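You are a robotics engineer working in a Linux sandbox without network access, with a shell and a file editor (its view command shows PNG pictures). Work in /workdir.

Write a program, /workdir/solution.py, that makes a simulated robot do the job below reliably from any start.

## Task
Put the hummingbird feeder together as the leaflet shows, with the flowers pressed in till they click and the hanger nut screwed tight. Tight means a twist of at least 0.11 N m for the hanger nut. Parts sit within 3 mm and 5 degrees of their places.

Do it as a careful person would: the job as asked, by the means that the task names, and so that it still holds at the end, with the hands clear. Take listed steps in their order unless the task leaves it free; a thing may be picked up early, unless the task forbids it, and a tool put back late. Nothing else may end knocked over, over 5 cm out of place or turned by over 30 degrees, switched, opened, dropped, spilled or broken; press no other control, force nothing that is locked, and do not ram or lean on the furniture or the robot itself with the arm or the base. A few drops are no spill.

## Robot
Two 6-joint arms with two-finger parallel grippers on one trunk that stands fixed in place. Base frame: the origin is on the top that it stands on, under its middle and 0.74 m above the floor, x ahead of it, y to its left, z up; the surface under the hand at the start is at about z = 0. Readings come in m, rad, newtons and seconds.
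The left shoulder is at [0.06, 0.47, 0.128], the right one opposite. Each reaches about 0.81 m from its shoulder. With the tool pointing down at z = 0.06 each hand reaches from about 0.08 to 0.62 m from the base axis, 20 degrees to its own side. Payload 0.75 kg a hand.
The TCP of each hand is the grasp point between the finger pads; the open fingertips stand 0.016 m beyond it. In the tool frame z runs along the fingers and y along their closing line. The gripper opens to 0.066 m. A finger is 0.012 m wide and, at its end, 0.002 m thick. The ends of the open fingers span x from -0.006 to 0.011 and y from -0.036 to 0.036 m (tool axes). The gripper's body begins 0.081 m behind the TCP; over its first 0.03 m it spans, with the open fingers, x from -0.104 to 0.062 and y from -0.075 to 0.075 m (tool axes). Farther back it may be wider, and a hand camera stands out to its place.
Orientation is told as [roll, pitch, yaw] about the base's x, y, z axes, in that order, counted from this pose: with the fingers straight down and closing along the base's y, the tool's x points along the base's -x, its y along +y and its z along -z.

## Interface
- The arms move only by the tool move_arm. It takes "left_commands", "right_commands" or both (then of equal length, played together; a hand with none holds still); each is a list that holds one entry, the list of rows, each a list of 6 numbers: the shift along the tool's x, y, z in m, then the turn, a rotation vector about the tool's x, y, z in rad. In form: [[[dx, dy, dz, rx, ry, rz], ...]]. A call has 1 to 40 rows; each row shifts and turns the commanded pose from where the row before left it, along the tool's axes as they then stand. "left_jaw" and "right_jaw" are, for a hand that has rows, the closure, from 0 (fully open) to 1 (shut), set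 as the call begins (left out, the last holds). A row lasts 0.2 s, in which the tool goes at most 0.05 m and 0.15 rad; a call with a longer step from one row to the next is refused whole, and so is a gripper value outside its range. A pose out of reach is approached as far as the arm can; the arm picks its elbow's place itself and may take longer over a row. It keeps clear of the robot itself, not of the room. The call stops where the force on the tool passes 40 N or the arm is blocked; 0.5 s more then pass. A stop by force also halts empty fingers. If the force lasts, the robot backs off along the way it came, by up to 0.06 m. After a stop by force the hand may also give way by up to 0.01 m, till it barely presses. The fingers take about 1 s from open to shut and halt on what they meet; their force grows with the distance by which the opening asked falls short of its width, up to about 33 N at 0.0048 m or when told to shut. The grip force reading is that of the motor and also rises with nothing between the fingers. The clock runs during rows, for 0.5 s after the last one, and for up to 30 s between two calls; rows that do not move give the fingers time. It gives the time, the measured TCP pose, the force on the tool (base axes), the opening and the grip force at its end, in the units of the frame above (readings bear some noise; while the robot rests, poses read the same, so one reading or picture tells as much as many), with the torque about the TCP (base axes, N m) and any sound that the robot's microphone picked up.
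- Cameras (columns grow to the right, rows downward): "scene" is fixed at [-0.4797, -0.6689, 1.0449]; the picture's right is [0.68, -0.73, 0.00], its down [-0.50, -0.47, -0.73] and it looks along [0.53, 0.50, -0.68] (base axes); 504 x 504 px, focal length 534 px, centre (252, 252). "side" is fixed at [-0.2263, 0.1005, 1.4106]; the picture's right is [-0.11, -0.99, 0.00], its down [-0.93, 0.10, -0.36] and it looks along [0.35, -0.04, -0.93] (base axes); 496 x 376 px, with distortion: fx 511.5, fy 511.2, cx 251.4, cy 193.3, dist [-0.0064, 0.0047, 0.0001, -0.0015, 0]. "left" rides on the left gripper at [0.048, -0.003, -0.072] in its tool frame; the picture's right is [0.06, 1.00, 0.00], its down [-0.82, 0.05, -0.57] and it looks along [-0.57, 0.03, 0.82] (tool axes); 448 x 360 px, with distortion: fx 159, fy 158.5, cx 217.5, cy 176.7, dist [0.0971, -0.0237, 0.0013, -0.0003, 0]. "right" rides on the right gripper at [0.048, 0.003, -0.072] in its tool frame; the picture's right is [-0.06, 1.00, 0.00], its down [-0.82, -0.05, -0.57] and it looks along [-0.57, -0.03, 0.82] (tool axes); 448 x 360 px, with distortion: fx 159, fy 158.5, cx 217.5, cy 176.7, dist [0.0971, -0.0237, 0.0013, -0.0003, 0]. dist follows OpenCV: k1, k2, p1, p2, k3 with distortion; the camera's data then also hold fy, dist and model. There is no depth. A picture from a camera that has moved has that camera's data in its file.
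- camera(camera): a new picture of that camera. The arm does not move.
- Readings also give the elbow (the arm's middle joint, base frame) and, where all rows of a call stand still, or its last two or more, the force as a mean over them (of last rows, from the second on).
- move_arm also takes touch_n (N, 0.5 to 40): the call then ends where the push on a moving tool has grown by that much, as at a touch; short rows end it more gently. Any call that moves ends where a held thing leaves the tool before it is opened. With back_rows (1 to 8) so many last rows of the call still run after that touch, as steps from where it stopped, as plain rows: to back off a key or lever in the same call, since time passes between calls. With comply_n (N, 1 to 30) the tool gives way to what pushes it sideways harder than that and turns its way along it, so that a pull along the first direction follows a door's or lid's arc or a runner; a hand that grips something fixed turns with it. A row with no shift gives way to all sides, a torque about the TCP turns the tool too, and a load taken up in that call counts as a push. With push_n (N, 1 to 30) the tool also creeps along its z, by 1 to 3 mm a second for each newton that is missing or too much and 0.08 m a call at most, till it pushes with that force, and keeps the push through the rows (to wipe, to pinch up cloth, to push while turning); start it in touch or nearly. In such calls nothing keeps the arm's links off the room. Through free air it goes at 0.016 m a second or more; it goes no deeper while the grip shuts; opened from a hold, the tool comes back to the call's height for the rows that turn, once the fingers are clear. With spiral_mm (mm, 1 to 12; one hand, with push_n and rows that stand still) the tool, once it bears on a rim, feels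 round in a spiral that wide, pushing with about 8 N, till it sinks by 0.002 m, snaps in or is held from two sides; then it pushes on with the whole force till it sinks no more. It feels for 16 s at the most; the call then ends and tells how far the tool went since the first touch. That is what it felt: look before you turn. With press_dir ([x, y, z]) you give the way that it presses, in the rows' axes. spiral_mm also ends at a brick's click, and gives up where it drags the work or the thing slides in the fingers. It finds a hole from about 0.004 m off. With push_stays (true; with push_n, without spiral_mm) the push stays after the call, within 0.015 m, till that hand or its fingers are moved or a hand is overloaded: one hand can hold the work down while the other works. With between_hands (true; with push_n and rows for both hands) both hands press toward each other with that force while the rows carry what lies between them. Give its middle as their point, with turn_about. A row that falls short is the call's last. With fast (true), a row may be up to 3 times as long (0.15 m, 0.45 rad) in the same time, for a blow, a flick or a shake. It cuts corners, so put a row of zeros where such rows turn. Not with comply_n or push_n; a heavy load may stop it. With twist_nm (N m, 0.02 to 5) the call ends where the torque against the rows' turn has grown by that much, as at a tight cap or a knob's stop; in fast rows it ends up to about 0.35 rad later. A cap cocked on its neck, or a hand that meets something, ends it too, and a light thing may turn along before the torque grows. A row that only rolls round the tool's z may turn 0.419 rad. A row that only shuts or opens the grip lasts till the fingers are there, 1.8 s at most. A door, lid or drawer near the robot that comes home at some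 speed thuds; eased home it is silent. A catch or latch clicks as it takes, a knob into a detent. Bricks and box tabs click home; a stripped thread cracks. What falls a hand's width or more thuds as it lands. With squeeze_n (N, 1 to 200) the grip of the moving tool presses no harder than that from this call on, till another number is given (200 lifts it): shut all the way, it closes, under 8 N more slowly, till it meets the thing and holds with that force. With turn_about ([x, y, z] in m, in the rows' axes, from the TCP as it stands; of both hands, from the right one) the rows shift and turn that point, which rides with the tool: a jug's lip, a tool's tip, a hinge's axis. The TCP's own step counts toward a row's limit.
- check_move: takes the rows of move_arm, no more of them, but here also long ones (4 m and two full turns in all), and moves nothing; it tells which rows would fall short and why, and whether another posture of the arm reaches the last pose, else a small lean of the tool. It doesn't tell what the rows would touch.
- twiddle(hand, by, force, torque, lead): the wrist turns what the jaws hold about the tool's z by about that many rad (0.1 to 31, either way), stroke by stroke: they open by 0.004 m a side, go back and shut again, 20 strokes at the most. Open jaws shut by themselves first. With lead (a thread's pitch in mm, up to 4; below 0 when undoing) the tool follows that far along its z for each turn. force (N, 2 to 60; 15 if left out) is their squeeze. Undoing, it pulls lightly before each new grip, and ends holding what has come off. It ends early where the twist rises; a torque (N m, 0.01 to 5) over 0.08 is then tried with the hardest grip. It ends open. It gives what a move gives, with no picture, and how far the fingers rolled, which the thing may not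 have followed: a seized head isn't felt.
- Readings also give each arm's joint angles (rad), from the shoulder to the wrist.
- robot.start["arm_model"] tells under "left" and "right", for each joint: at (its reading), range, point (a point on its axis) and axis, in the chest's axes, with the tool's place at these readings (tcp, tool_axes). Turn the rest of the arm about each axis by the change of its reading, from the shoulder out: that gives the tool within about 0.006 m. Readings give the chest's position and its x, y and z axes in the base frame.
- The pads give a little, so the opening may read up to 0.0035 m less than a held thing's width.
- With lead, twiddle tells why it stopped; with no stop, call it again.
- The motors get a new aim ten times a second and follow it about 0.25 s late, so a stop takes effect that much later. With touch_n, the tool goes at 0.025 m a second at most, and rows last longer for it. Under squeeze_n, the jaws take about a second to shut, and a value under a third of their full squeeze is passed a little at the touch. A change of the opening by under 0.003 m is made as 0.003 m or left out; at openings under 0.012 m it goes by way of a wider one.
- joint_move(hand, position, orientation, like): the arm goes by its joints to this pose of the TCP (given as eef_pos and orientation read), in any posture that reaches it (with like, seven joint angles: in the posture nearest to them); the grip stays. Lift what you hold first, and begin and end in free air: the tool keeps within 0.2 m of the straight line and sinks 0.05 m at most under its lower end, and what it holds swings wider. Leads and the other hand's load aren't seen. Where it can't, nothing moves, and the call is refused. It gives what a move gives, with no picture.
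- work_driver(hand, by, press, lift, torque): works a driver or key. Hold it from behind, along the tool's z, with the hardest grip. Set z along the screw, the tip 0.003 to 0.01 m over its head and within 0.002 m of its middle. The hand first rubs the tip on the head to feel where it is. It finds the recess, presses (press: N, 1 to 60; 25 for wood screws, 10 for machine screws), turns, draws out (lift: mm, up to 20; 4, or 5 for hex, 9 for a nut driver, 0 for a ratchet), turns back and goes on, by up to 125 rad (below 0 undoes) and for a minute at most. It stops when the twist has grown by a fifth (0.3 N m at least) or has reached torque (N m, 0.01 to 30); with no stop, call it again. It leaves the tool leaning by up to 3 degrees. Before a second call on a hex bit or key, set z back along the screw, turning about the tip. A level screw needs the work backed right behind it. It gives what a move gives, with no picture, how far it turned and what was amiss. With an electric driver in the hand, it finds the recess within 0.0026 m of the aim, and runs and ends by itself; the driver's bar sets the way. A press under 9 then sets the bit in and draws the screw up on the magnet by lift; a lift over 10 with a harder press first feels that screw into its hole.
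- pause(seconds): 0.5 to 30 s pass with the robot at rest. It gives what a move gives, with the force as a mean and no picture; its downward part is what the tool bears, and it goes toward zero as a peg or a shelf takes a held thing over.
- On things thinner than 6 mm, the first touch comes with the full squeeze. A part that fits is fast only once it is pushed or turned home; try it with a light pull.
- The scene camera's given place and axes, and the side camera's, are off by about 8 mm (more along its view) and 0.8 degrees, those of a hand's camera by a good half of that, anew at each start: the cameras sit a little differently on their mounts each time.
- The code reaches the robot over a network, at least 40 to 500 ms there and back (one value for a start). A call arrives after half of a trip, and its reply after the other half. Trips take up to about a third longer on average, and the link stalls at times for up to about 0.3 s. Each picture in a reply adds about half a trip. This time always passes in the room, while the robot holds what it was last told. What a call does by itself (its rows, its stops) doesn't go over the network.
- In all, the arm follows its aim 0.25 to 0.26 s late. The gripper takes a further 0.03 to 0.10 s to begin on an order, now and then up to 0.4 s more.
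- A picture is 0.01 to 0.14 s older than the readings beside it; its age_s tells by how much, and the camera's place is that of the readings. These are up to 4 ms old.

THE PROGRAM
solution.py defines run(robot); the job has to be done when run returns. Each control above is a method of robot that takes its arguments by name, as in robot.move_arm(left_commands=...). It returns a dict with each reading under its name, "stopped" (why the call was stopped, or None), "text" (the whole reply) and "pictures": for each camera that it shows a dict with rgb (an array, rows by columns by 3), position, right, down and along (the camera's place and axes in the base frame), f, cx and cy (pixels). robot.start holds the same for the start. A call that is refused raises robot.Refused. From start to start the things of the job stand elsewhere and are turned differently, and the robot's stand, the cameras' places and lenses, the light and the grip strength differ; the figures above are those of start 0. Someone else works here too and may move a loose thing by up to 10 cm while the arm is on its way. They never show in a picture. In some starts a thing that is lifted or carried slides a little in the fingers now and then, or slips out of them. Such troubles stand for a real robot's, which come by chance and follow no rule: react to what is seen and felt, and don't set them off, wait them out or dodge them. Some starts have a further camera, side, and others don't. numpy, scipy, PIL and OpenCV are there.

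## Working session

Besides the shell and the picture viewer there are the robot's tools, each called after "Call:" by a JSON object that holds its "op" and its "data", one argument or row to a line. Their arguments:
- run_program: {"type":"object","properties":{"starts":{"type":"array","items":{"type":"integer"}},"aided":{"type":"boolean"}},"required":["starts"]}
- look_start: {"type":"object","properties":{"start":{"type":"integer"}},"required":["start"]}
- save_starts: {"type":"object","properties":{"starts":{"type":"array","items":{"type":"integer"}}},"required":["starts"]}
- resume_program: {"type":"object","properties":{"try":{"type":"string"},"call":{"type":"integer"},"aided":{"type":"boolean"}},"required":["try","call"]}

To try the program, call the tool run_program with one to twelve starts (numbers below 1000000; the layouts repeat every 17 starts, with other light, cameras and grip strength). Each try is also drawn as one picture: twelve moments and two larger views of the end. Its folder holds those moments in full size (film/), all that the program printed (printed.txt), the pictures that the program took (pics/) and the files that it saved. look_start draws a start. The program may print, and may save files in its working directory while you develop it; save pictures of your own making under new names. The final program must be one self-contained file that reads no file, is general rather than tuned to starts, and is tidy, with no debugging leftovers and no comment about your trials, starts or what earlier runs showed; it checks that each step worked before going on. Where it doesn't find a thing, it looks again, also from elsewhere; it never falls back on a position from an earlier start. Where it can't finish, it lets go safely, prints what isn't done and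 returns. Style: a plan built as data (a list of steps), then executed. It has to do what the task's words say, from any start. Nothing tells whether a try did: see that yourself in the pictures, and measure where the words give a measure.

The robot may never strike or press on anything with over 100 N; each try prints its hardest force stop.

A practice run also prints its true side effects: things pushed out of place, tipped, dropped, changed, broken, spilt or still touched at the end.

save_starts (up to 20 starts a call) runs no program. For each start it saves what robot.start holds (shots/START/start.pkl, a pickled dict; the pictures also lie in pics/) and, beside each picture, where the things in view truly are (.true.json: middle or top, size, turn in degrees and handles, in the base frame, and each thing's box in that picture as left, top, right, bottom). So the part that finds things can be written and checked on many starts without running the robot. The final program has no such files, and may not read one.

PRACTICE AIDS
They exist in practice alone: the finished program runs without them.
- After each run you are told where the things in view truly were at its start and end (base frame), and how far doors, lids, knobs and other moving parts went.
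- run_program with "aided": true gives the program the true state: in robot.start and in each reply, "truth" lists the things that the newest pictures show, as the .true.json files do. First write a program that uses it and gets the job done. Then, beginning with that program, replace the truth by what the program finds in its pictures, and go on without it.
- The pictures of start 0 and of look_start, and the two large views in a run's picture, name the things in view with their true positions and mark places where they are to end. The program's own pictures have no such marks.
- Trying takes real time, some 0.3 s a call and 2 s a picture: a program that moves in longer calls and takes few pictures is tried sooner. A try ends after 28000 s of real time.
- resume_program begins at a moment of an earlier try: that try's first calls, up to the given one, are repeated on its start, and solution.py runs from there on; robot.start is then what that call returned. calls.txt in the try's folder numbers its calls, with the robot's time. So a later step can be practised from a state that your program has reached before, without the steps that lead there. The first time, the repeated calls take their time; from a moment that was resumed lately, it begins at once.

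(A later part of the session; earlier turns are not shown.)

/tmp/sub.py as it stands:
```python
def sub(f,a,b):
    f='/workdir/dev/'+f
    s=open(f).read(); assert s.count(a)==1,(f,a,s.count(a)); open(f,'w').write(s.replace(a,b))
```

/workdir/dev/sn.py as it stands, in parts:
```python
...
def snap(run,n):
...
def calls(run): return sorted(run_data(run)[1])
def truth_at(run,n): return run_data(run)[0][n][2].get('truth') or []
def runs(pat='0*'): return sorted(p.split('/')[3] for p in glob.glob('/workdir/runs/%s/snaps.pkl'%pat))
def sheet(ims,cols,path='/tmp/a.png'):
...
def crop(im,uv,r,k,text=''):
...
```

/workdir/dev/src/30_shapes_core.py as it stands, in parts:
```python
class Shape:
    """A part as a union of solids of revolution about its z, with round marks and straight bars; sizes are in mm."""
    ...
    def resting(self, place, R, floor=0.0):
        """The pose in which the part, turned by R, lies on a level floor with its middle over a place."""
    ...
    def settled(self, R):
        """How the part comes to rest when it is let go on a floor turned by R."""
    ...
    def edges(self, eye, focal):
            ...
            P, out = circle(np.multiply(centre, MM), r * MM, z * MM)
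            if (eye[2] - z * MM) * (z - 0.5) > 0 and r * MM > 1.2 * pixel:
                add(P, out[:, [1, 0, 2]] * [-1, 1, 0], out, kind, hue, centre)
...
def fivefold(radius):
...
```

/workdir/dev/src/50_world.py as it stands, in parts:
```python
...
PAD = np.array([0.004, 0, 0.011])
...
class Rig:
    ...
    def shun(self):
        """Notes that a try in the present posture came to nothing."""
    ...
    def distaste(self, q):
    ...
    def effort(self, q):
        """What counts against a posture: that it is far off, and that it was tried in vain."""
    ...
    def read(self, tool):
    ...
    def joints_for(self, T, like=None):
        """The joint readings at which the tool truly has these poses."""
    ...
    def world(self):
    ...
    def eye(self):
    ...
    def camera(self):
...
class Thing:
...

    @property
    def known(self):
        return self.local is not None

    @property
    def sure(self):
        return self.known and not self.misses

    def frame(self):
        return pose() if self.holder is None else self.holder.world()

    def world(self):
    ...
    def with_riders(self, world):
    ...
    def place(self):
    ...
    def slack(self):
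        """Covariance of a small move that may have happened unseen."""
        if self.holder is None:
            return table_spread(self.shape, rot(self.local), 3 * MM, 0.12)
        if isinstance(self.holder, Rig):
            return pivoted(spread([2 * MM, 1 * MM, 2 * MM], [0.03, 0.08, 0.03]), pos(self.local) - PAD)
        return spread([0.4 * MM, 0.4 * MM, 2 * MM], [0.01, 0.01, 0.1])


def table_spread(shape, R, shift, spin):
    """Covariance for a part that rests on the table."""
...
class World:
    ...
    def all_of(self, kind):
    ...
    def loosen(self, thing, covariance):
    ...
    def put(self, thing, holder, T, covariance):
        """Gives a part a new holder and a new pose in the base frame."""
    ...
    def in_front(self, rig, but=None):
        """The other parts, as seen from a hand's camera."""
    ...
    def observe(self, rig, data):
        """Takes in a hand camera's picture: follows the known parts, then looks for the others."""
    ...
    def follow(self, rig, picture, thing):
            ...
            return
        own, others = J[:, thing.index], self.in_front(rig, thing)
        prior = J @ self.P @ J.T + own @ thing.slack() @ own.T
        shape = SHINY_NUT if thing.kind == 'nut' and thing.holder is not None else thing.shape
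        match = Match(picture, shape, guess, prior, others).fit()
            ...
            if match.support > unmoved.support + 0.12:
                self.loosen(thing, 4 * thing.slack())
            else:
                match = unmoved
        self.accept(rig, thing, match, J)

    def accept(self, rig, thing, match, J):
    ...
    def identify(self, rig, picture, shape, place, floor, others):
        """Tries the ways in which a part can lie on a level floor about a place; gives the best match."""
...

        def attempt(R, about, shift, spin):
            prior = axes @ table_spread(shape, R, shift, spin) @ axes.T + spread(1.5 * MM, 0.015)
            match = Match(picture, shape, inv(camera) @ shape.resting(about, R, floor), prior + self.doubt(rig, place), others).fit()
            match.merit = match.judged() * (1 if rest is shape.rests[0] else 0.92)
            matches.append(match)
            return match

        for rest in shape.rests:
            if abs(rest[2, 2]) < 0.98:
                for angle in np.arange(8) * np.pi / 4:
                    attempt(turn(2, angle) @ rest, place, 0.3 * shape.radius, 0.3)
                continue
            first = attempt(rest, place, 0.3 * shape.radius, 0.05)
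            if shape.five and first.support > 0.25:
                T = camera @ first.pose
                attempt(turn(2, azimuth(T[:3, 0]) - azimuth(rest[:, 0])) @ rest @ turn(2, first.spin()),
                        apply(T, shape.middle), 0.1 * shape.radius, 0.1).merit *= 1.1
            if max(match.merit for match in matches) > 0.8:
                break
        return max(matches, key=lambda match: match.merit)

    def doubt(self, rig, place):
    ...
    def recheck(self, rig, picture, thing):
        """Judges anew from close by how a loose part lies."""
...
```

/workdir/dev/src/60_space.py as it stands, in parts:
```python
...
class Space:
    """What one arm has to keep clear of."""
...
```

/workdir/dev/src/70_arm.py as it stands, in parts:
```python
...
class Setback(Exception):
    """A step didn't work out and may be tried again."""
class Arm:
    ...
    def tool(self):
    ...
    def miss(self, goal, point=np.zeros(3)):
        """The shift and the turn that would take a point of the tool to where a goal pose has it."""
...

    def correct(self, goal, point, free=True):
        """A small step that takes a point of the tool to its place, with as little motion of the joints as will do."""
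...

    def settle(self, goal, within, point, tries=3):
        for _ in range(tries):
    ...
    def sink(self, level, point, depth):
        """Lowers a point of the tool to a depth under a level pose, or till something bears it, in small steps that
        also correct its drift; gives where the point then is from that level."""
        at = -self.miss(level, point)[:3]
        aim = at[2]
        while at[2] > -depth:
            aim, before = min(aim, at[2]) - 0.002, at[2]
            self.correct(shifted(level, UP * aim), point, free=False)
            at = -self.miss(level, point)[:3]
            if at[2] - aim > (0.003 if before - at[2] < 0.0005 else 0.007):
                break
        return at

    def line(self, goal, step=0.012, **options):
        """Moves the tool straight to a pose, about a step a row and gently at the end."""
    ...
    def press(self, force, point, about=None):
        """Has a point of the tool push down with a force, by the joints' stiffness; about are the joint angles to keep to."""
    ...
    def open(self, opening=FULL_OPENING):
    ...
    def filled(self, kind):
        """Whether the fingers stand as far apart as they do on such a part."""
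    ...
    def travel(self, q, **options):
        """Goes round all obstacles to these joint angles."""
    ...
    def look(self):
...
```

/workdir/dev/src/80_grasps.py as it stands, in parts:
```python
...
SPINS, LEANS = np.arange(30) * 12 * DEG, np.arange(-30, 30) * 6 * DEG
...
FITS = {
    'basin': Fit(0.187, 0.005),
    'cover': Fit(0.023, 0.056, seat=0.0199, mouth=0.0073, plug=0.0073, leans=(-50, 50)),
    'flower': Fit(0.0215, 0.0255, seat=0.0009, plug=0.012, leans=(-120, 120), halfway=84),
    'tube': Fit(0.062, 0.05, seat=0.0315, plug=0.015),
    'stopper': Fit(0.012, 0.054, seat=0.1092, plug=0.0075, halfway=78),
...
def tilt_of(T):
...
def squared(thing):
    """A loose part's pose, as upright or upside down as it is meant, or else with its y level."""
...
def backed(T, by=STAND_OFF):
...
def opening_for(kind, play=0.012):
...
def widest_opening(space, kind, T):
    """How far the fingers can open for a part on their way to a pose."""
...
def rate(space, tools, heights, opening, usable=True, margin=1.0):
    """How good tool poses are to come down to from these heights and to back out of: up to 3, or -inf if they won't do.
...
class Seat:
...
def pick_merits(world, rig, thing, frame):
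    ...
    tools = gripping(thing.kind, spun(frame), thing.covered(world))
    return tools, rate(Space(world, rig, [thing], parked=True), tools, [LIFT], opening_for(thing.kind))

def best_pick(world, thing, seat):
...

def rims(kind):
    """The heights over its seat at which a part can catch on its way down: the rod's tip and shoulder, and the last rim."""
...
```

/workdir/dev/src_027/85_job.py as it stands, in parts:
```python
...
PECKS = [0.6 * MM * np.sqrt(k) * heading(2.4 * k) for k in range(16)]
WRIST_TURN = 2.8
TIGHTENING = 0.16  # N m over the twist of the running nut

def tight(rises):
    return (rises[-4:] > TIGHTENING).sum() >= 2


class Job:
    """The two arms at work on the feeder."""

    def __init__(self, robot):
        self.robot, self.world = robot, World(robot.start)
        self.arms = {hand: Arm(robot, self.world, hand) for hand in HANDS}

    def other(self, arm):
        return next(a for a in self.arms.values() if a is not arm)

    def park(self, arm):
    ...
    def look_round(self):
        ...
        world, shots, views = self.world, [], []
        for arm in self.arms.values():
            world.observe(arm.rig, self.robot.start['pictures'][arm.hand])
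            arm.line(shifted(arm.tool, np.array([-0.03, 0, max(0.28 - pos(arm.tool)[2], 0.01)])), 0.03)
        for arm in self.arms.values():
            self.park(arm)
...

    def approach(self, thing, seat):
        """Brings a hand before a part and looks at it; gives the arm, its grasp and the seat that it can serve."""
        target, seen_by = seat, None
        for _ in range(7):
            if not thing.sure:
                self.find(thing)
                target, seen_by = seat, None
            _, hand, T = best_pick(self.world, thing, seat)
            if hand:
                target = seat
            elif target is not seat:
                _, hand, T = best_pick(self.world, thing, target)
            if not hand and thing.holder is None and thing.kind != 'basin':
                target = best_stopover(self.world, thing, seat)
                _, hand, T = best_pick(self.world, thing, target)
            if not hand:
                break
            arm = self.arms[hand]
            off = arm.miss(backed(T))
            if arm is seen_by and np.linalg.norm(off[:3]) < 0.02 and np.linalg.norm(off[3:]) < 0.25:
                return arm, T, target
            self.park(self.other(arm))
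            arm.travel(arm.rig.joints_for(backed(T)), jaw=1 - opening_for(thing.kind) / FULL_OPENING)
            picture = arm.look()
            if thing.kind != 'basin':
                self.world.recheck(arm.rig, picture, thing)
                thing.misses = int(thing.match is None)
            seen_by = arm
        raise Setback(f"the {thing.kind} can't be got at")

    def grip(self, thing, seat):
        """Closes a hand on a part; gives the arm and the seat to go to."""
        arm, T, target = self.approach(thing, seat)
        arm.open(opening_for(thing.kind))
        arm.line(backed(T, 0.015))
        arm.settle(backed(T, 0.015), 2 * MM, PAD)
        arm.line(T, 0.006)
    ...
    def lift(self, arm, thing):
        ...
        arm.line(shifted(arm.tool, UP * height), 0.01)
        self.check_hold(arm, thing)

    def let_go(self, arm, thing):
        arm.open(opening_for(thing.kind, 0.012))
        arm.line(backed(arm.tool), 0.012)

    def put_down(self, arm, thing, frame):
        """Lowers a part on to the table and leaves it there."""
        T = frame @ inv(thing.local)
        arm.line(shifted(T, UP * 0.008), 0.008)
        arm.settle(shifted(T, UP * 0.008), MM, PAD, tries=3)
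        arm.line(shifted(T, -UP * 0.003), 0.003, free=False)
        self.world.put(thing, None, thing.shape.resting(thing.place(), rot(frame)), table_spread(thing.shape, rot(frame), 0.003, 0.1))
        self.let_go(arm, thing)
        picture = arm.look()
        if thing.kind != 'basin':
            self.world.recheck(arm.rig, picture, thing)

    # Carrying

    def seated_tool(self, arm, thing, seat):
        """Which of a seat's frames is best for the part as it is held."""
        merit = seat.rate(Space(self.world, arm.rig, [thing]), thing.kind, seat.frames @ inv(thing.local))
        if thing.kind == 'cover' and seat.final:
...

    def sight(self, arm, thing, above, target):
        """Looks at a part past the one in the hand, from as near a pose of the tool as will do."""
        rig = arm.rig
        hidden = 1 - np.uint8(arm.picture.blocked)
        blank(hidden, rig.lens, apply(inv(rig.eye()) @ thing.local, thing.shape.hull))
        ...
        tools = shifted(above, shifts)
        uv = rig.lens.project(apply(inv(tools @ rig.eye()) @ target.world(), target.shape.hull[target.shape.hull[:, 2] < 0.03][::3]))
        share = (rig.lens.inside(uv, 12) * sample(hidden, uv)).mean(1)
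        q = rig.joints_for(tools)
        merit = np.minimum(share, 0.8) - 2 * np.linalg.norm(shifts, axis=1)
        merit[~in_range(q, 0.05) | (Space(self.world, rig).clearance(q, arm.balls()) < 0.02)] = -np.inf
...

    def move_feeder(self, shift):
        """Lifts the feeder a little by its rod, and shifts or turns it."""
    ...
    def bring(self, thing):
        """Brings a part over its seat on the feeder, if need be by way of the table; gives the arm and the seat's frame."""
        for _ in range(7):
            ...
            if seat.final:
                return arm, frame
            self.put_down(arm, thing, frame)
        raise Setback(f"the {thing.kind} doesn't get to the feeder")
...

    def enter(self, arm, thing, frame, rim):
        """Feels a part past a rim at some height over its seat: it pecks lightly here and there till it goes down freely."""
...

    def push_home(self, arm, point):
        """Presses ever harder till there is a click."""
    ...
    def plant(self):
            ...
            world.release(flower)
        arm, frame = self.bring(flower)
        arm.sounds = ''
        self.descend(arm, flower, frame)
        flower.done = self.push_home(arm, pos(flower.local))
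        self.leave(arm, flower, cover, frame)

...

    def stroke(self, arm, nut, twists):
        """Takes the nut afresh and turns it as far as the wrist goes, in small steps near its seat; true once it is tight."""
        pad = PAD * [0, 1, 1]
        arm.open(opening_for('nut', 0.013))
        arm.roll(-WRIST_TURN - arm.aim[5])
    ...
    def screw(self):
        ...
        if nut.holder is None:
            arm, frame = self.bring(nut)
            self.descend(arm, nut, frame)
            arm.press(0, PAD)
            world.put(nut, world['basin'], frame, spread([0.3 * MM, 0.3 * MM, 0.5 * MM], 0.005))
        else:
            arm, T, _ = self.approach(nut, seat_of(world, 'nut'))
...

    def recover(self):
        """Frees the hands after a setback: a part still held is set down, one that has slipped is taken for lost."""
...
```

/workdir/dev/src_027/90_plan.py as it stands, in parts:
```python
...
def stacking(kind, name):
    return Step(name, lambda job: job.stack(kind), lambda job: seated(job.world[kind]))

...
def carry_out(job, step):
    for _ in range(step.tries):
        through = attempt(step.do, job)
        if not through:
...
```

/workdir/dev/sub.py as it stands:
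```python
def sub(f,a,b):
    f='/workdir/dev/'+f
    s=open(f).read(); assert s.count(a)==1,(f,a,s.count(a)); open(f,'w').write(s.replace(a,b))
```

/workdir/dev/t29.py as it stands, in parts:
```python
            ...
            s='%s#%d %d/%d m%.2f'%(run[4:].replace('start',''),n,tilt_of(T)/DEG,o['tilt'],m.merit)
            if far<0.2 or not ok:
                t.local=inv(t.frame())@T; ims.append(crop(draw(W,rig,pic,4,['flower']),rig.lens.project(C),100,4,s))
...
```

```bash
cd /workdir/dev; cat > e1.py <<'EOF'
from sub import sub
import re
j='src/85_job.py'
s=open('/workdir/dev/'+j).read()
def between(a,b,new):
    global s
    i,k=s.index(a),s.index(b); assert s.count(a)==1 and s.count(b)==1,(a,b); s=s[:i]+new+s[k:]
between("PECKS = ","WRIST_TURN = ","SPOTS = level_grid([-0.004] * 2, [0.0042] * 2, 0.0005).reshape(-1, 3)\n")
between("def tight(rises)","class Job",'''def tight(rises):
    return (rises[-4:] > TIGHTENING).sum() >= 2


def next_peck(misses):
    """The offset at which a hole is likeliest to be hit, after misses at some others."""
    def catch(spots):
        return np.exp(-(cdist(SPOTS[:, :2], spots[:, :2]) / 0.0015) ** 2)

    chance = np.exp(-(np.linalg.norm(SPOTS, axis=1) / 0.0024) ** 2) * (1 - 0.85 * catch(misses)).prod(1)
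    return SPOTS[(chance @ catch(SPOTS)).argmax()]


''')
between("    def approach(self","    def grip(self",'''    def approach(self, thing, seat):
        """Brings a hand before a part and looks at it; gives the arm, its grasp and the seat that it can serve."""
        target, seen_by, blind = seat, None, 0
        for _ in range(8):
            if not thing.sure:
                self.find(thing)
                target, seen_by = seat, None
            _, hand, T = best_pick(self.world, thing, seat)
            if hand:
                target = seat
            elif target is not seat:
                _, hand, T = best_pick(self.world, thing, target)
            if not hand and thing.holder is None and thing.kind != 'basin':
                target = best_stopover(self.world, thing, seat)
                _, hand, T = best_pick(self.world, thing, target)
            if not hand:
                break
            arm = self.arms[hand]
            if arm is seen_by and arm.near(backed(T), 0.02, 0.25):
                return arm, T, target
            self.park(self.other(arm))
            opening = widest_opening(Space(self.world, arm.rig, [thing]), thing.kind, T)
            arm.travel(arm.rig.joints_for(backed(T)), jaw=1 - opening / FULL_OPENING)
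            picture = arm.look()
            if thing.kind != 'basin':
                self.world.recheck(arm.rig, picture, thing)
                blind += thing.match is None
                thing.misses = int(thing.match is None and blind < 3)
                if thing.misses:
                    arm.rig.shun()
            seen_by = arm
        raise Setback(f"the {thing.kind} can't be got at")

''')
s=s.replace("        arm.open(opening_for(thing.kind))\n        arm.line(backed(T, 0.015))\n        arm.settle(backed(T, 0.015), 2 * MM, PAD)",
"        arm.open(widest_opening(Space(self.world, arm.rig, [thing]), thing.kind, T))\n        arm.line(backed(T, 0.015))\n        arm.settle(backed(T, 0.015), 2 * MM, PAD, tries=6)")
s=s.replace("opening_for(thing.kind, 0.012)","opening_for(thing.kind)").replace("opening_for('nut', 0.013)","opening_for('nut')").replace(", tries=3)",")")
s=s.replace('''        self.world.put(thing, None, thing.shape.resting(thing.place(), rot(frame)), table_spread(thing.shape, rot(frame), 0.003, 0.1))
''','''        R = thing.shape.settled(rot(frame))
        self.world.put(thing, None, thing.shape.resting(thing.place(), R), table_spread(thing.shape, R, 0.003, 0.1))
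''')
between("    def seated_tool(self","    def sight(self",'''    def best_frame(self, arm, thing, seat):
        """The best of a seat's frames for the part as it is held."""
        tools = seat.frames @ inv(thing.local)
        merit = seat.rate(Space(self.world, arm.rig, [thing]), thing.kind, tools, margin=0.3)
        merit -= arm.rig.effort(arm.rig.joints_for(shifted(tools, UP * seat.rise)))
        if thing.kind == 'cover' and seat.final:
            merit[np.arange(len(merit)) % (len(SPINS) // 5) > 0] -= 2.5
        if not np.isfinite(merit).any():
            raise Setback(f"the {thing.kind} can't be put in its place as it is held")
        return seat.frames[merit.argmax()]

''')
between("    def sight(self","        hidden = 1 -",'''    def sight(self, arm, thing, above):
        """Looks at the feeder past the part in the hand, from as near a pose of the tool as will do; true if it is seen."""
        rig, basin = arm.rig, self.world['basin']
''')
s=s.replace("@ target.world(), target.shape.hull[target.shape.hull[:, 2] < 0.03][::3]","@ basin.world(), basin.shape.hull[basin.shape.hull[:, 2] < 0.03][::3]")
s=s.replace("merit = np.minimum(share, 0.8) - 2 * np.linalg.norm(shifts, axis=1)","merit = np.minimum(share, 0.8) - 2 * np.linalg.norm(shifts, axis=1) - 0.5 * rig.distaste(q)")
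between("        self.check_hold(arm, thing)\n\n    def carry(","    def move_feeder",'''        self.check_hold(arm, thing)
        seen = any(part.match for part in basin.with_riders(self.world) if part.big)
        if not seen:
            rig.shun()
        return seen

    def carry(self, arm, thing, seat):
        """Brings a part over its seat, after a look at the feeder; gives the part's pose in the seat."""
        sighted, there = not seat.final, False
        for _ in range(7):
            frame = self.best_frame(arm, thing, seat_of(self.world, thing.kind) if seat.final else seat)
            above = shifted(frame, UP * seat.rise) @ inv(thing.local)
            if not sighted:
                sighted = self.sight(arm, thing, above)
            elif there and arm.near(above, 0.012, 0.15):
                return frame
            else:
                arm.travel(arm.rig.joints_for(above))
                self.check_hold(arm, thing)
                there = True
        raise Setback(f"the {thing.kind} doesn't come over its place")

''')
s=s.replace("gives the arm and the seat's frame.\"\"\"","gives the arm.\"\"\"").replace("                return arm, frame\n","                return arm\n")
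between("    def enter(self","    def push_home",'''    def over_seat(self, thing):
        """Where the mouth of a held part is from where it will be in the seat under it."""
        mouth = UP * FITS[thing.kind].mouth
        return apply(thing.world(), mouth) - apply(seat_under(self.world, thing), mouth)

    def tool_over_seat(self, thing, offset):
        return shifted(seat_under(self.world, thing), offset) @ inv(thing.local)

    def peck(self, arm, thing, offset, depth):
        """Lowers a part gently through some offset from its seat; true if it gets down to a depth under that."""
        level = self.tool_over_seat(thing, offset)
        arm.line(shifted(level, UP * 0.006), 0.006)
        through = arm.sink(level, apply(thing.local, UP * FITS[thing.kind].mouth), depth)
        if not arm.filled(thing.kind):
            raise Setback(f'the {thing.kind} slipped out of the fingers')
        return through

    def enter(self, arm, thing, rim):
        """Feels a part past a rim at some height over its seat: it pecks here and there, and looks again now and then."""
        misses, depth = np.zeros((0, 3)), min(0.006, rim - 0.003)
        for count in range(1, 13):
            level = max(misses[:, 2].max(), rim - 0.0025) if len(misses) else rim
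            if self.peck(arm, thing, next_peck(misses) + UP * level, depth):
                return
            misses = np.r_[misses, [self.over_seat(thing)]]
            if count % 3 == 0:
                arm.line(shifted(arm.tool, UP * 0.008), 0.006)
                before = self.over_seat(thing)
                self.check_hold(arm, thing)
                misses += self.over_seat(thing) - before
                if tilt_of(thing.world()) > 12 * DEG:
                    break
        raise Setback(f"the {thing.kind} doesn't go in")

    def descend(self, arm, thing):
        """Takes a part down into its seat, a little at a time so that it can't press hard on the way."""
        def height():
            return self.over_seat(thing)[2]

        for rim in [rim for rim in rims(thing.kind) if rim < height() + 0.004] + [0.0]:
            for stop in np.arange(rim + 0.009, height() - 0.008, 0.02)[::-1]:
                arm.line(self.tool_over_seat(thing, UP * stop), 0.008, free=False)
                if height() > stop + 0.007:
                    self.enter(arm, thing, height())
            if rim:
                self.enter(arm, thing, rim)
        self.lower(arm, thing)

    def lower(self, arm, thing):
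        arm.sink(self.tool_over_seat(thing, 0), apply(thing.local, UP * FITS[thing.kind].mouth), 0.001)

    def leave(self, arm, thing, holder):
        """Leaves a part in its seat, and looks at it there."""
        seat = seat_under(self.world, thing)
        if thing.done:
            self.world.put(thing, holder, seat, spread(0.3 * MM, [0.004, 0.004, 0.1]))
        else:
            T = pose(np.r_[pos(seat)[:2], pos(thing.world())[2]], rot(squared(thing)))
            self.world.put(thing, holder, T, spread([0.8 * MM, 0.8 * MM, 2.5 * MM], [0.02, 0.02, 0.05]))
        self.let_go(arm, thing)
        arm.look()

    def stack(self, kind):
        """Slides a part down the rod."""
        thing = self.world[kind]
        arm = self.bring(thing)
        self.descend(arm, thing)
        self.leave(arm, thing, self.world['basin'])
        thing.done = seated(thing)

''')
s=s.replace('''        arm, frame = self.bring(flower)
        arm.sounds = ''
        self.descend(arm, flower, frame)
''','''        arm = self.bring(flower)
        arm.sounds = ''
        self.descend(arm, flower)
''').replace("self.leave(arm, flower, cover, frame)","self.leave(arm, flower, cover)")
s=s.replace('''            arm, frame = self.bring(nut)
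            self.descend(arm, nut, frame)
            arm.press(0, PAD)
            world.put(nut, world['basin'], frame, spread([0.3 * MM, 0.3 * MM, 0.5 * MM], 0.005))
''','''            arm = self.bring(nut)
            self.sound(arm, nut)
            self.descend(arm, nut)
            arm.press(0, PAD)
            world.put(nut, world['basin'], seat_under(world, nut), spread([0.3 * MM, 0.3 * MM, 0.5 * MM], 0.005))
''')
s=s.replace('''    def stroke(self, arm, nut, twists):''','''    def sound(self, arm, nut):
        """Touches the rod's tip with the nut's face, beside the bore, and takes the nut's height in the hand from that."""
        rim = FITS['nut'].plug
        if self.peck(arm, nut, arm.tool[:3, 1] * 0.0065 + UP * (rim + 0.002), 0.008):
            raise Setback("the rod's tip isn't where it was seen")
        nut.local = inv(arm.tool) @ shifted(nut.world(), UP * (rim - self.over_seat(nut)[2]))
        arm.line(shifted(arm.tool, UP * 0.006), 0.006)

    def stroke(self, arm, nut, twists):''')
s=s.replace('''        for arm in self.arms.values():
            thing = arm.load
''','''        for arm in self.arms.values():
            thing = arm.load
            arm.rig.shun()
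''')
open('/workdir/dev/'+j,'w').write(s)
a='src/70_arm.py'
sub(a,'''        """Lowers a point of the tool to a depth under a level pose, or till something bears it, in small steps that
        also correct its drift; gives where the point then is from that level."""
        at = -self.miss(level, point)[:3]
        aim = at[2]
        while at[2] > -depth:
            aim, before = min(aim, at[2]) - 0.002, at[2]
            self.correct(shifted(level, UP * aim), point, free=False)
            at = -self.miss(level, point)[:3]
            if at[2] - aim > (0.003 if before - at[2] < 0.0005 else 0.007):
                break
        return at
''','''        """Lowers a point of the tool to a depth under a level pose, in small steps that also correct its drift;
        false if something bears it before that."""
        aim = height = -self.miss(level, point)[2]
        while height > -depth:
            aim, before = min(aim, height) - 0.002, height
            self.correct(shifted(level, UP * aim), point, free=False)
            height = -self.miss(level, point)[2]
            if height - aim > (0.003 if before - height < 0.0005 else 0.007):
                break
        return height <= -depth
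''')
sub(a,'''    def correct(self, goal, point''','''    def near(self, goal, far, angle):
        off = self.miss(goal)
        return np.linalg.norm(off[:3]) < far and np.linalg.norm(off[3:]) < angle

    def correct(self, goal, point''')
sub('src/80_grasps.py','''def rims(kind):''','''def seat_under(world, thing):
    """The pose that a held part will have in the seat that it hangs over."""
    frames, T = seat_of(world, thing.kind).frames, thing.world()
    return frames[np.argmin(np.linalg.norm((pos(frames) - pos(T))[:, :2], axis=1) - 0.01 * frames[:, :3, 0] @ T[:3, 0])]


def rims(kind):''')
p='src/90_plan.py'
sub(p,"lambda job: seated(job.world[kind]))","lambda job: job.world[kind].done)")
sub(p,'''    for _ in range(step.tries):
''','''    job.start_afresh()
    for _ in range(step.tries):
''')
sub(j,'''    def recover(self):''','''    def start_afresh(self):
        for arm in self.arms.values():
            arm.rig.shunned.clear()

    def recover(self):''')
w='src/50_world.py'
sub(w,'''    def frame(self):
        return pose() if''','''    @property
    def big(self):
        return self.shape.radius > 0.05

    def frame(self):
        return pose() if''')
sub(w,'''            return table_spread(self.shape, rot(self.local), 3 * MM, 0.12)
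''','''            return table_spread(self.shape, rot(self.local), 0.03 if self.misses and self.kind == 'basin' else 0.003, 0.12)
''')
sub(w,'''        return spread([0.4 * MM, 0.4 * MM, 2 * MM], [0.01, 0.01, 0.1])
''','''        return spread([0.4 * MM, 0.4 * MM, 2 * MM], [0.01, 0.01, 0.1]) if not self.done else spread(0.2 * MM, [0.002, 0.002, 0.1])
''')
sub(w,'''        own, others = J[:, thing.index], self.in_front(rig, thing)
        prior = J @ self.P @ J.T + own @ thing.slack() @ own.T
''','''        basin, others = self['basin'], self.in_front(rig, thing)
        loose = [thing] + [basin] * (thing.big and thing.holder is basin and basin.match is None)
        prior = J @ self.P @ J.T + sum(J[:, part.index] @ part.slack() @ J[:, part.index].T for part in loose)
''')
sub(w,'''                self.loosen(thing, 4 * thing.slack())
            else:
                match = unmoved
        self.accept(rig, thing, match, J)
''','''                for part in loose:
                    self.loosen(part, 4 * part.slack())
            else:
                match = unmoved
        self.accept(rig, thing, match, J)
        loose[-1].misses = 0
''')
EOF
python3 e1.py; sed -n '/def lower/,/def leave/p' src/85_job.py; grep -n "tries=" src/85_job.py
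```

```text
    def lower(self, arm, thing):
        arm.sink(self.tool_over_seat(thing, 0), apply(thing.local, UP * FITS[thing.kind].mouth), 0.001)

    def leave(self, arm, thing, holder):
134:        arm.settle(backed(T, 0.015), 2 * MM, PAD, tries=6)
136:        arm.settle(T, 1.2 * MM, PAD, tries=4)
389:        arm.settle(pose(apply(nut.world(), UP * FITS['nut'].grip) - R @ pad, R), MM, pad, tries=4)
```

```bash
cd /workdir/dev; cat > e1.py <<'EOF'
from sub import sub
j='src/85_job.py'
sub(j,'''            if self.peck(arm, thing, next_peck(misses) + UP * level, depth):''','''            if self.peck(arm, thing, next_peck(misses) + UP * level, depth) or 'snap' in arm.sounds:''')
sub(j,'''        arm.sounds = ''
        self.descend(arm, flower)''','''        self.descend(arm, flower)''')
sub(j,'''        for rim in [rim for rim in rims(thing.kind)''','''        arm.sounds = ''
        for rim in [rim for rim in rims(thing.kind)''')
sub(j,'''        self.lower(arm, thing)

    def lower(self, arm, thing):
''','')
w='src/50_world.py'
sub(w,'''        def attempt(R, about, shift, spin):
            prior''','''        def attempt(rest, yaw, about, shift, spin):
            R = turn(2, yaw) @ shape.rests[rest]
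            prior''')
sub(w,'''            match.merit = match.judged() * (1 if rest is shape.rests[0] else 0.92)
''','''            match.merit = match.judged() * (1, 0.94, 0.92, 0.78)[rest]
''')
sub(w,'''        for rest in shape.rests:
            if abs(rest[2, 2]) < 0.98:
                for angle in np.arange(8) * np.pi / 4:
                    attempt(turn(2, angle) @ rest, place, 0.3 * shape.radius, 0.3)
                continue
            first = attempt(rest, place, 0.3 * shape.radius, 0.05)
            if shape.five and first.support > 0.25:
                T = camera @ first.pose
                attempt(turn(2, azimuth(T[:3, 0]) - azimuth(rest[:, 0])) @ rest @ turn(2, first.spin()),
                        apply(T, shape.middle), 0.1 * shape.radius, 0.1).merit *= 1.1
            if max(match.merit for match in matches) > 0.8:
                break
        return max(matches, key=lambda match: match.merit)
''','''        lying = [rest for rest, R in enumerate(shape.rests) if abs(R[2, 2]) < 0.98]
        for rest, R in enumerate(shape.rests):
            if rest in lying:
                tried = [attempt(rest, yaw, place, 0.3 * shape.radius, 0.3) for yaw in np.arange(8) * np.pi / 4]
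                for match in sorted(tried, key=lambda match: -match.merit)[:2]:
                    T = camera @ match.pose
                    attempt(lying[0], azimuth(axis_of(T)), apply(T, shape.middle), 0.15 * shape.radius, 0.2)
                continue
            first = attempt(rest, 0, place, 0.3 * shape.radius, 0.05)
            if shape.five and first.support > 0.25:
                T = camera @ first.pose
                yaw = azimuth((rot(T) @ turn(2, first.spin()))[:, 0]) - azimuth(R[:, 0])
                attempt(rest, yaw, apply(T, shape.middle), 0.1 * shape.radius, 0.1).merit *= 1.1
            if max(match.merit for match in matches) > 0.8:
                break
        return max(matches, key=lambda match: match.merit)
''')
EOF
python3 e1.py; time python3 t29.py
```

```text
Traceback (most recent call last):
  File "/workdir/dev/t29.py", line 8, in <module>
    W,rig,data,tr=snap(run,n); pic=W.observe(rig,data)
                                   ~~~~~~~~~^^^^^^^^^^
  File "sol", line 897, in observe
  File "sol", line 908, in follow
TypeError: can't multiply sequence by non-int of type 'numpy.bool'

real	0m0.728s
user	0m0.722s
sys	0m0.123s
```

View /tmp/a.png

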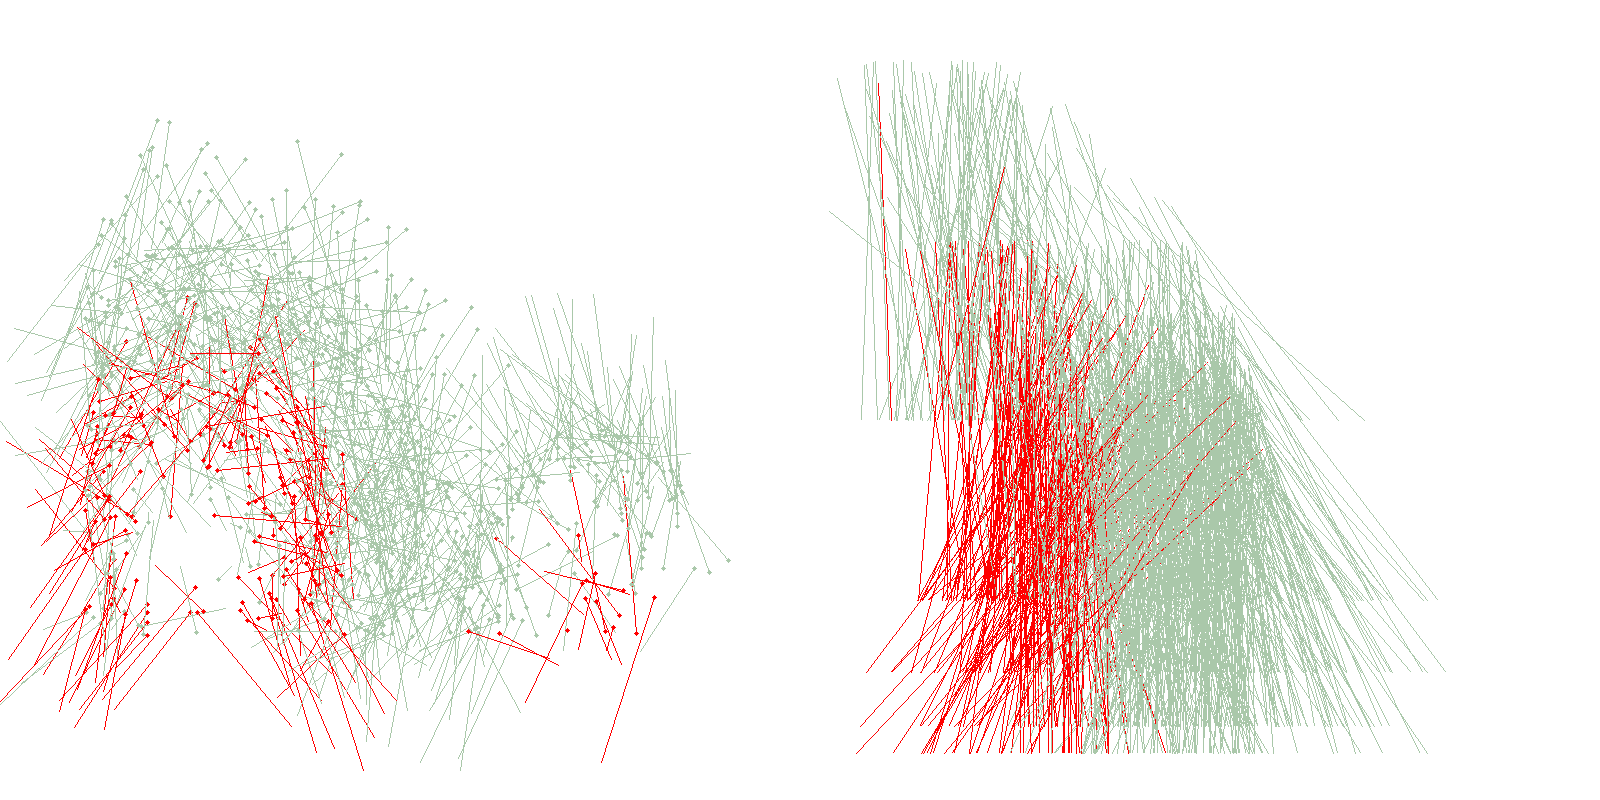

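```bash
cd /workdir/dev; python3 - <<'EOF'
from sub import sub
sub('src/50_world.py',"loose = [thing] + [basin] * (thing.big and thing.holder is basin and basin.match is None)","loose = [thing, basin] if thing.big and thing.holder is basin and basin.match is None else [thing]")
EOF
time python3 t29.py
```

```text
none/right/wrong [16, 21, 1] 27
real	0m54.367s
user	0m53.900s
sys	0m0.827s
```

View /tmp/a.png

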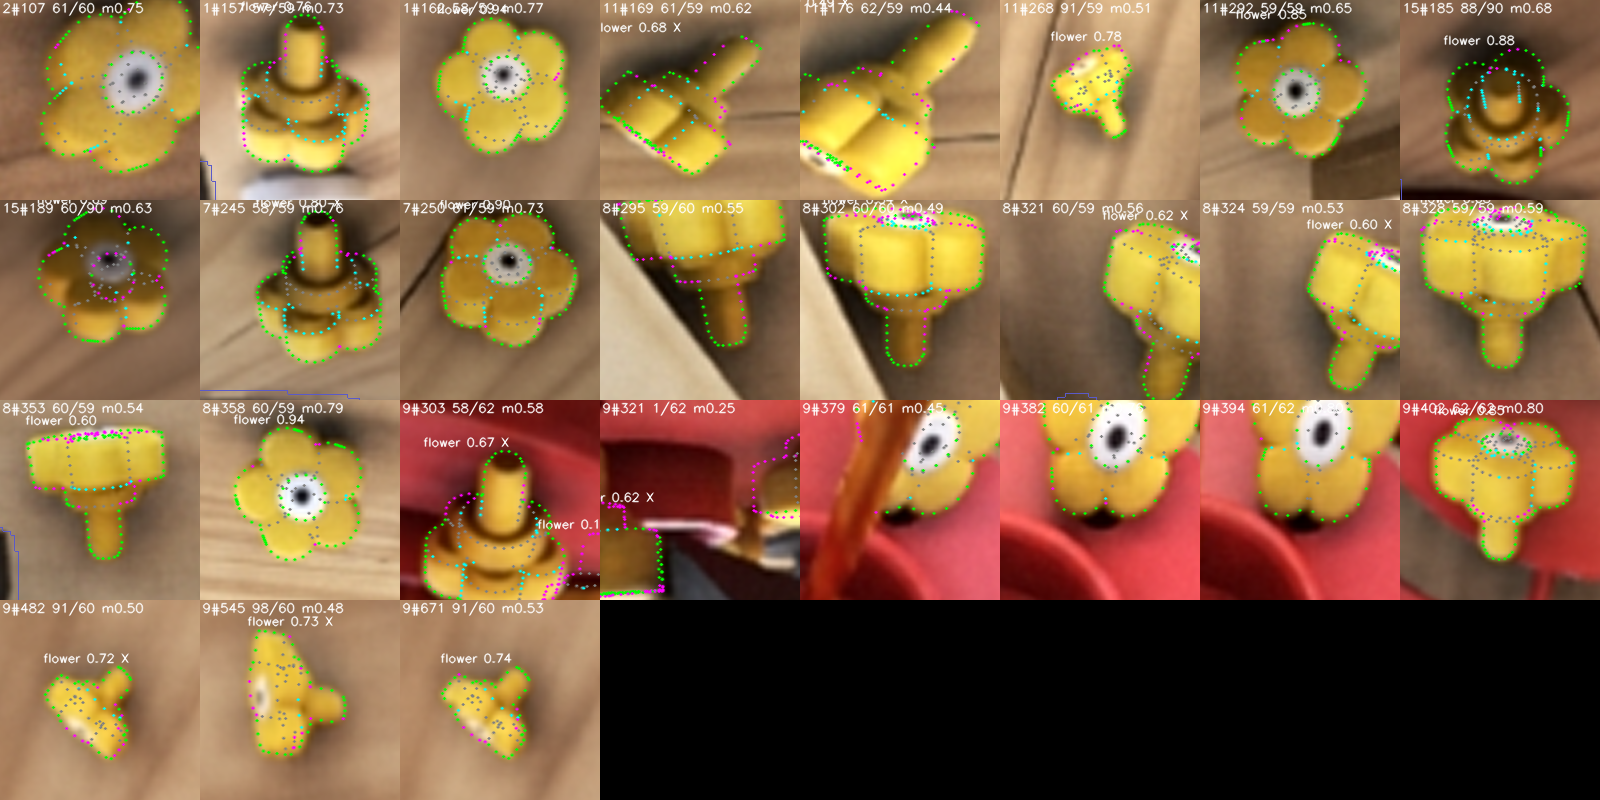

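```bash
cd /workdir/dev; sed -i "s|            if far<0.2 or not ok:|            if m.merit<0.62: print(s,'far %.2f sup %.2f fill %.2f view %.2f'%(far,m.support,m.filled(),m.view))\n            if far<0.2 or not ok:|" t29.py; python3 t29.py
```

```text
11#176 62/59 m0.44 far 0.17 sup 0.49 fill 0.95 view 1.00
11#268 91/59 m0.51 far 0.24 sup 0.77 fill 0.85 view 1.00
8#295 59/60 m0.55 far 0.12 sup 0.62 fill 0.94 view 1.00
8#299 60/60 m0.52 far 0.22 sup 0.61 fill 0.91 view 1.00
8#302 60/60 m0.49 far 0.12 sup 0.55 fill 0.95 view 1.00
8#321 60/59 m0.56 far 0.11 sup 0.62 fill 0.95 view 1.00
8#324 59/59 m0.53 far 0.12 sup 0.60 fill 0.94 view 1.00
8#328 59/59 m0.59 far 0.12 sup 0.67 fill 0.94 view 1.00
8#353 60/59 m0.54 far 0.13 sup 0.61 fill 0.94 view 1.00
9#303 58/62 m0.58 far 0.14 sup 0.65 fill 0.95 view 1.00
9#317 60/62 m0.18 far 0.20 sup 0.36 fill 0.54 view 1.00
9#321 1/62 m0.25 far 0.19 sup 0.60 fill 0.39 view 0.51
9#340 60/62 m0.12 far 0.23 sup 0.31 fill 0.40 view 1.00
9#379 61/61 m0.45 far 0.18 sup 0.83 fill 0.57 view 0.72
9#413 59/60 m0.42 far 0.29 sup 0.54 fill 0.84 view 1.00
9#482 91/60 m0.50 far 0.28 sup 0.73 fill 0.88 view 1.00
9#545 98/60 m0.48 far 0.27 sup 0.71 fill 0.86 view 1.00
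9#608 62/60 m0.44 far 0.27 sup 0.54 fill 0.86 view 1.00
9#671 91/60 m0.53 far 0.28 sup 0.75 fill 0.91 view 1.00
none/right/wrong [16, 21, 1] 27
```

```bash
cd /workdir/dev; python3 - <<'EOF'
from sub import sub
sub('src/30_shapes_core.py',"            if (eye[2] - z * MM) * (z - 0.5) > 0 and r * MM > 1.2 * pixel:","            if unit(eye - P.mean(0))[2] > 0.3 and r * MM > 1.2 * pixel:")
EOF
python3 t29.py
cat > t34.py <<'EOF'
from sn import *
ims=[]
for run,n in (('027_start11',176),('027_start8',295),('027_start8',302),('027_start8',353),('027_start8',324),('027_start9',303)):
    W,rig,data,tr=snap(run,n); pic=W.observe(rig,data)
    o=min((o for o in tr if 'feeding' in o['name'] and 30<o['tilt']<150),key=lambda o:np.linalg.norm(o['centre']-pos(rig.camera())))
    t=min((t for t in W.all_of('flower') if t.known),key=lambda t:np.linalg.norm(t.place()-o['centre']))
    m=W.identify(rig,pic,t.shape,t.place(),0.0325*(o['centre'][2]>0.03),W.in_front(rig,t)); t.local=inv(t.frame())@rig.camera()@m.pose
    C=apply(inv(rig.camera()),t.place()); ims.append(crop(draw(W,rig,pic,9,['flower']),rig.lens.project(C),260,9,'%.2f'%m.support))
sheet(ims,3)
EOF
python3 t34.py
```

```text
11#176 62/59 m0.45 far 0.17 sup 0.51 fill 0.95 view 1.00
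11#268 60/59 m0.57 far 0.24 sup 0.72 fill 0.84 view 1.00
8#295 60/60 m0.57 far 0.12 sup 0.65 fill 0.94 view 1.00
8#299 60/60 m0.59 far 0.23 sup 0.70 fill 0.90 view 1.00
8#302 60/60 m0.51 far 0.12 sup 0.58 fill 0.93 view 1.00
8#324 59/59 m0.55 far 0.13 sup 0.64 fill 0.92 view 1.00
8#353 61/59 m0.55 far 0.13 sup 0.63 fill 0.92 view 1.00
9#303 60/62 m0.58 far 0.14 sup 0.65 fill 0.95 view 1.00
9#317 60/62 m0.22 far 0.20 sup 0.42 fill 0.55 view 1.00
9#321 1/62 m0.29 far 0.19 sup 0.67 fill 0.39 view 0.51
9#340 61/62 m0.14 far 0.23 sup 0.38 fill 0.40 view 1.00
9#379 61/61 m0.45 far 0.18 sup 0.83 fill 0.57 view 0.72
9#413 59/60 m0.42 far 0.29 sup 0.54 fill 0.84 view 1.00
9#482 91/60 m0.51 far 0.28 sup 0.75 fill 0.88 view 1.00
9#545 98/60 m0.48 far 0.27 sup 0.71 fill 0.86 view 1.00
9#608 61/60 m0.50 far 0.27 sup 0.62 fill 0.86 view 1.00
9#671 91/60 m0.55 far 0.28 sup 0.77 fill 0.91 view 1.00
none/right/wrong [11, 25, 2] 26
```

View /tmp/a.png

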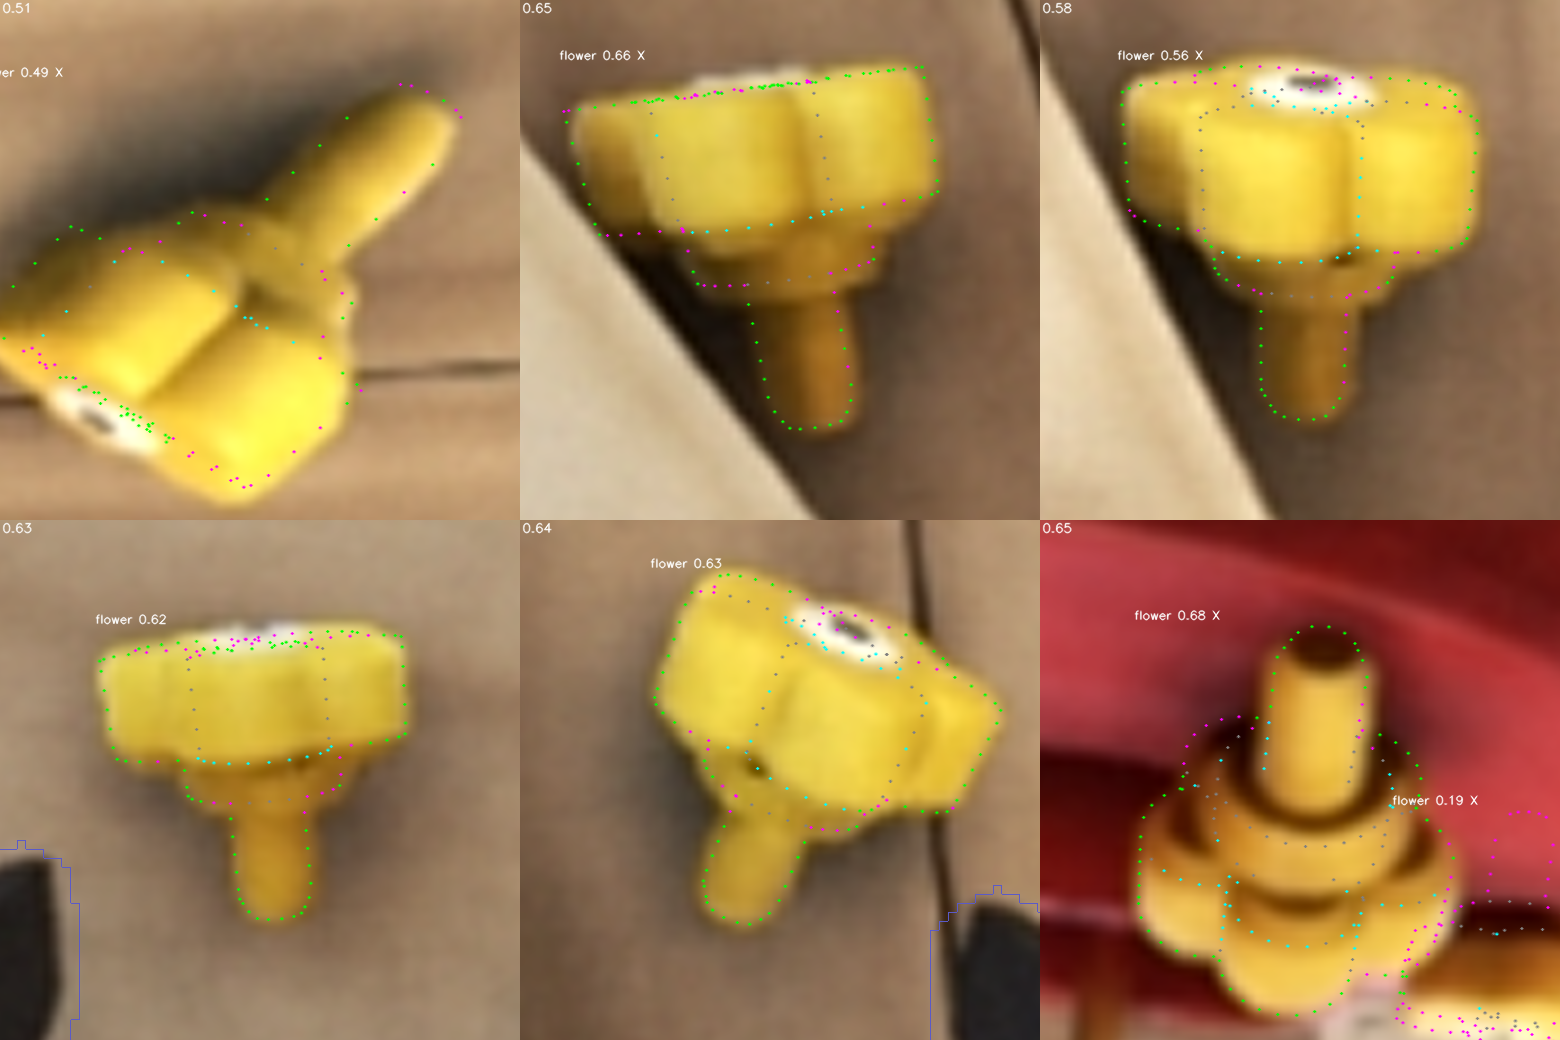

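```bash
cd /workdir/dev; cat > t35.py <<'EOF'
from sn import *
import os
cases=[]
for run in runs():
    for n in calls(run):
        lying=[o for o in truth_at(run,n) if 'feeding' in o['name'] and 30<o['tilt']<190 and o['centre'][2]<0.02]
        if not lying or n<54: continue
        W,rig,data,tr=snap(run,n); pic=W.observe(rig,data)
        for o in lying:
            t=min((t for t in W.all_of('flower') if t.known),key=lambda t:np.linalg.norm(t.place()-o['centre']))
            C=apply(inv(rig.camera()),t.place()); far=np.linalg.norm(C)
            if np.linalg.norm(t.place()-o['centre'])>0.03 or far>0.2 or t.holder in W.rigs.values() or not pic.free(rig.lens.project(C)[None])[0]: continue
            m=W.identify(rig,pic,t.shape,t.place(),0,W.in_front(rig,t))
            if m.merit>0.4: cases.append((pic,m.pose,o['tilt']))
print(len(cases))
def shape(rc,zc,white,zt=24.6,rs=3.5,zp=16.4):
    return Shape(YELLOW,[(c,[(0,zp),(5.65,zp),(5.78,zt),(0,zt)],YELLOW) for c in fivefold(8)]+[(AXIS,[(0,0),(2.5,0),(rs,1.8),(rs,zc),(rc,zc),(rc+.1,zp+.2),(5,zt-.1),(0,zt-.1)],YELLOW)]+([(AXIS,[(0,zt-.1),(4.7,zt-.1),(4.7,white),(0,white)],WHITE)] if white else []),marks=[(AXIS,4.7,white or 25,OUTLINE,WHITE)],rests=[0,60,180,90],five=True)
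for v in [(7.2,12,0),(7.6,12,0),(8,12,0),(8,11.5,0),(8.4,12,0),(8,12,25.2),(8,12,25.6),(8,12,0,24.6,3.7),(8,12,0,24.2),(8,12,0,25),(8,12,0,24.6,3.5,16),(8,12,0,24.6,3.5,16.8)]:
    s=shape(*v); sup=np.array([Match(p,s,T,spread(1.5*MM,0.06)).fit().support for p,T,_ in cases]); ly=np.array([c[2]<150 for c in cases])
    print(v,'lying %.3f low %.2f  upside %.3f'%(sup[ly].mean(),np.percentile(sup[ly],20),sup[~ly].mean()))
EOF
python3 t35.py
```

```text
20
(7.2, 12, 0) lying 0.753 low 0.65  upside 0.789
(7.6, 12, 0) lying 0.775 low 0.68  upside 0.786
(8, 12, 0) lying 0.782 low 0.71  upside 0.791
(8, 11.5, 0) lying 0.790 low 0.73  upside 0.800
(8.4, 12, 0) lying 0.773 low 0.71  upside 0.789
(8, 12, 25.2) lying 0.770 low 0.68  upside 0.796
(8, 12, 25.6) lying 0.780 low 0.70  upside 0.804
(8, 12, 0, 24.6, 3.7) lying 0.796 low 0.73  upside 0.783
(8, 12, 0, 24.2) lying 0.778 low 0.69  upside 0.791
(8, 12, 0, 25) lying 0.785 low 0.69  upside 0.801
(8, 12, 0, 24.6, 3.5, 16) lying 0.768 low 0.66  upside 0.784
(8, 12, 0, 24.6, 3.5, 16.8) lying 0.779 low 0.70  upside 0.796
```

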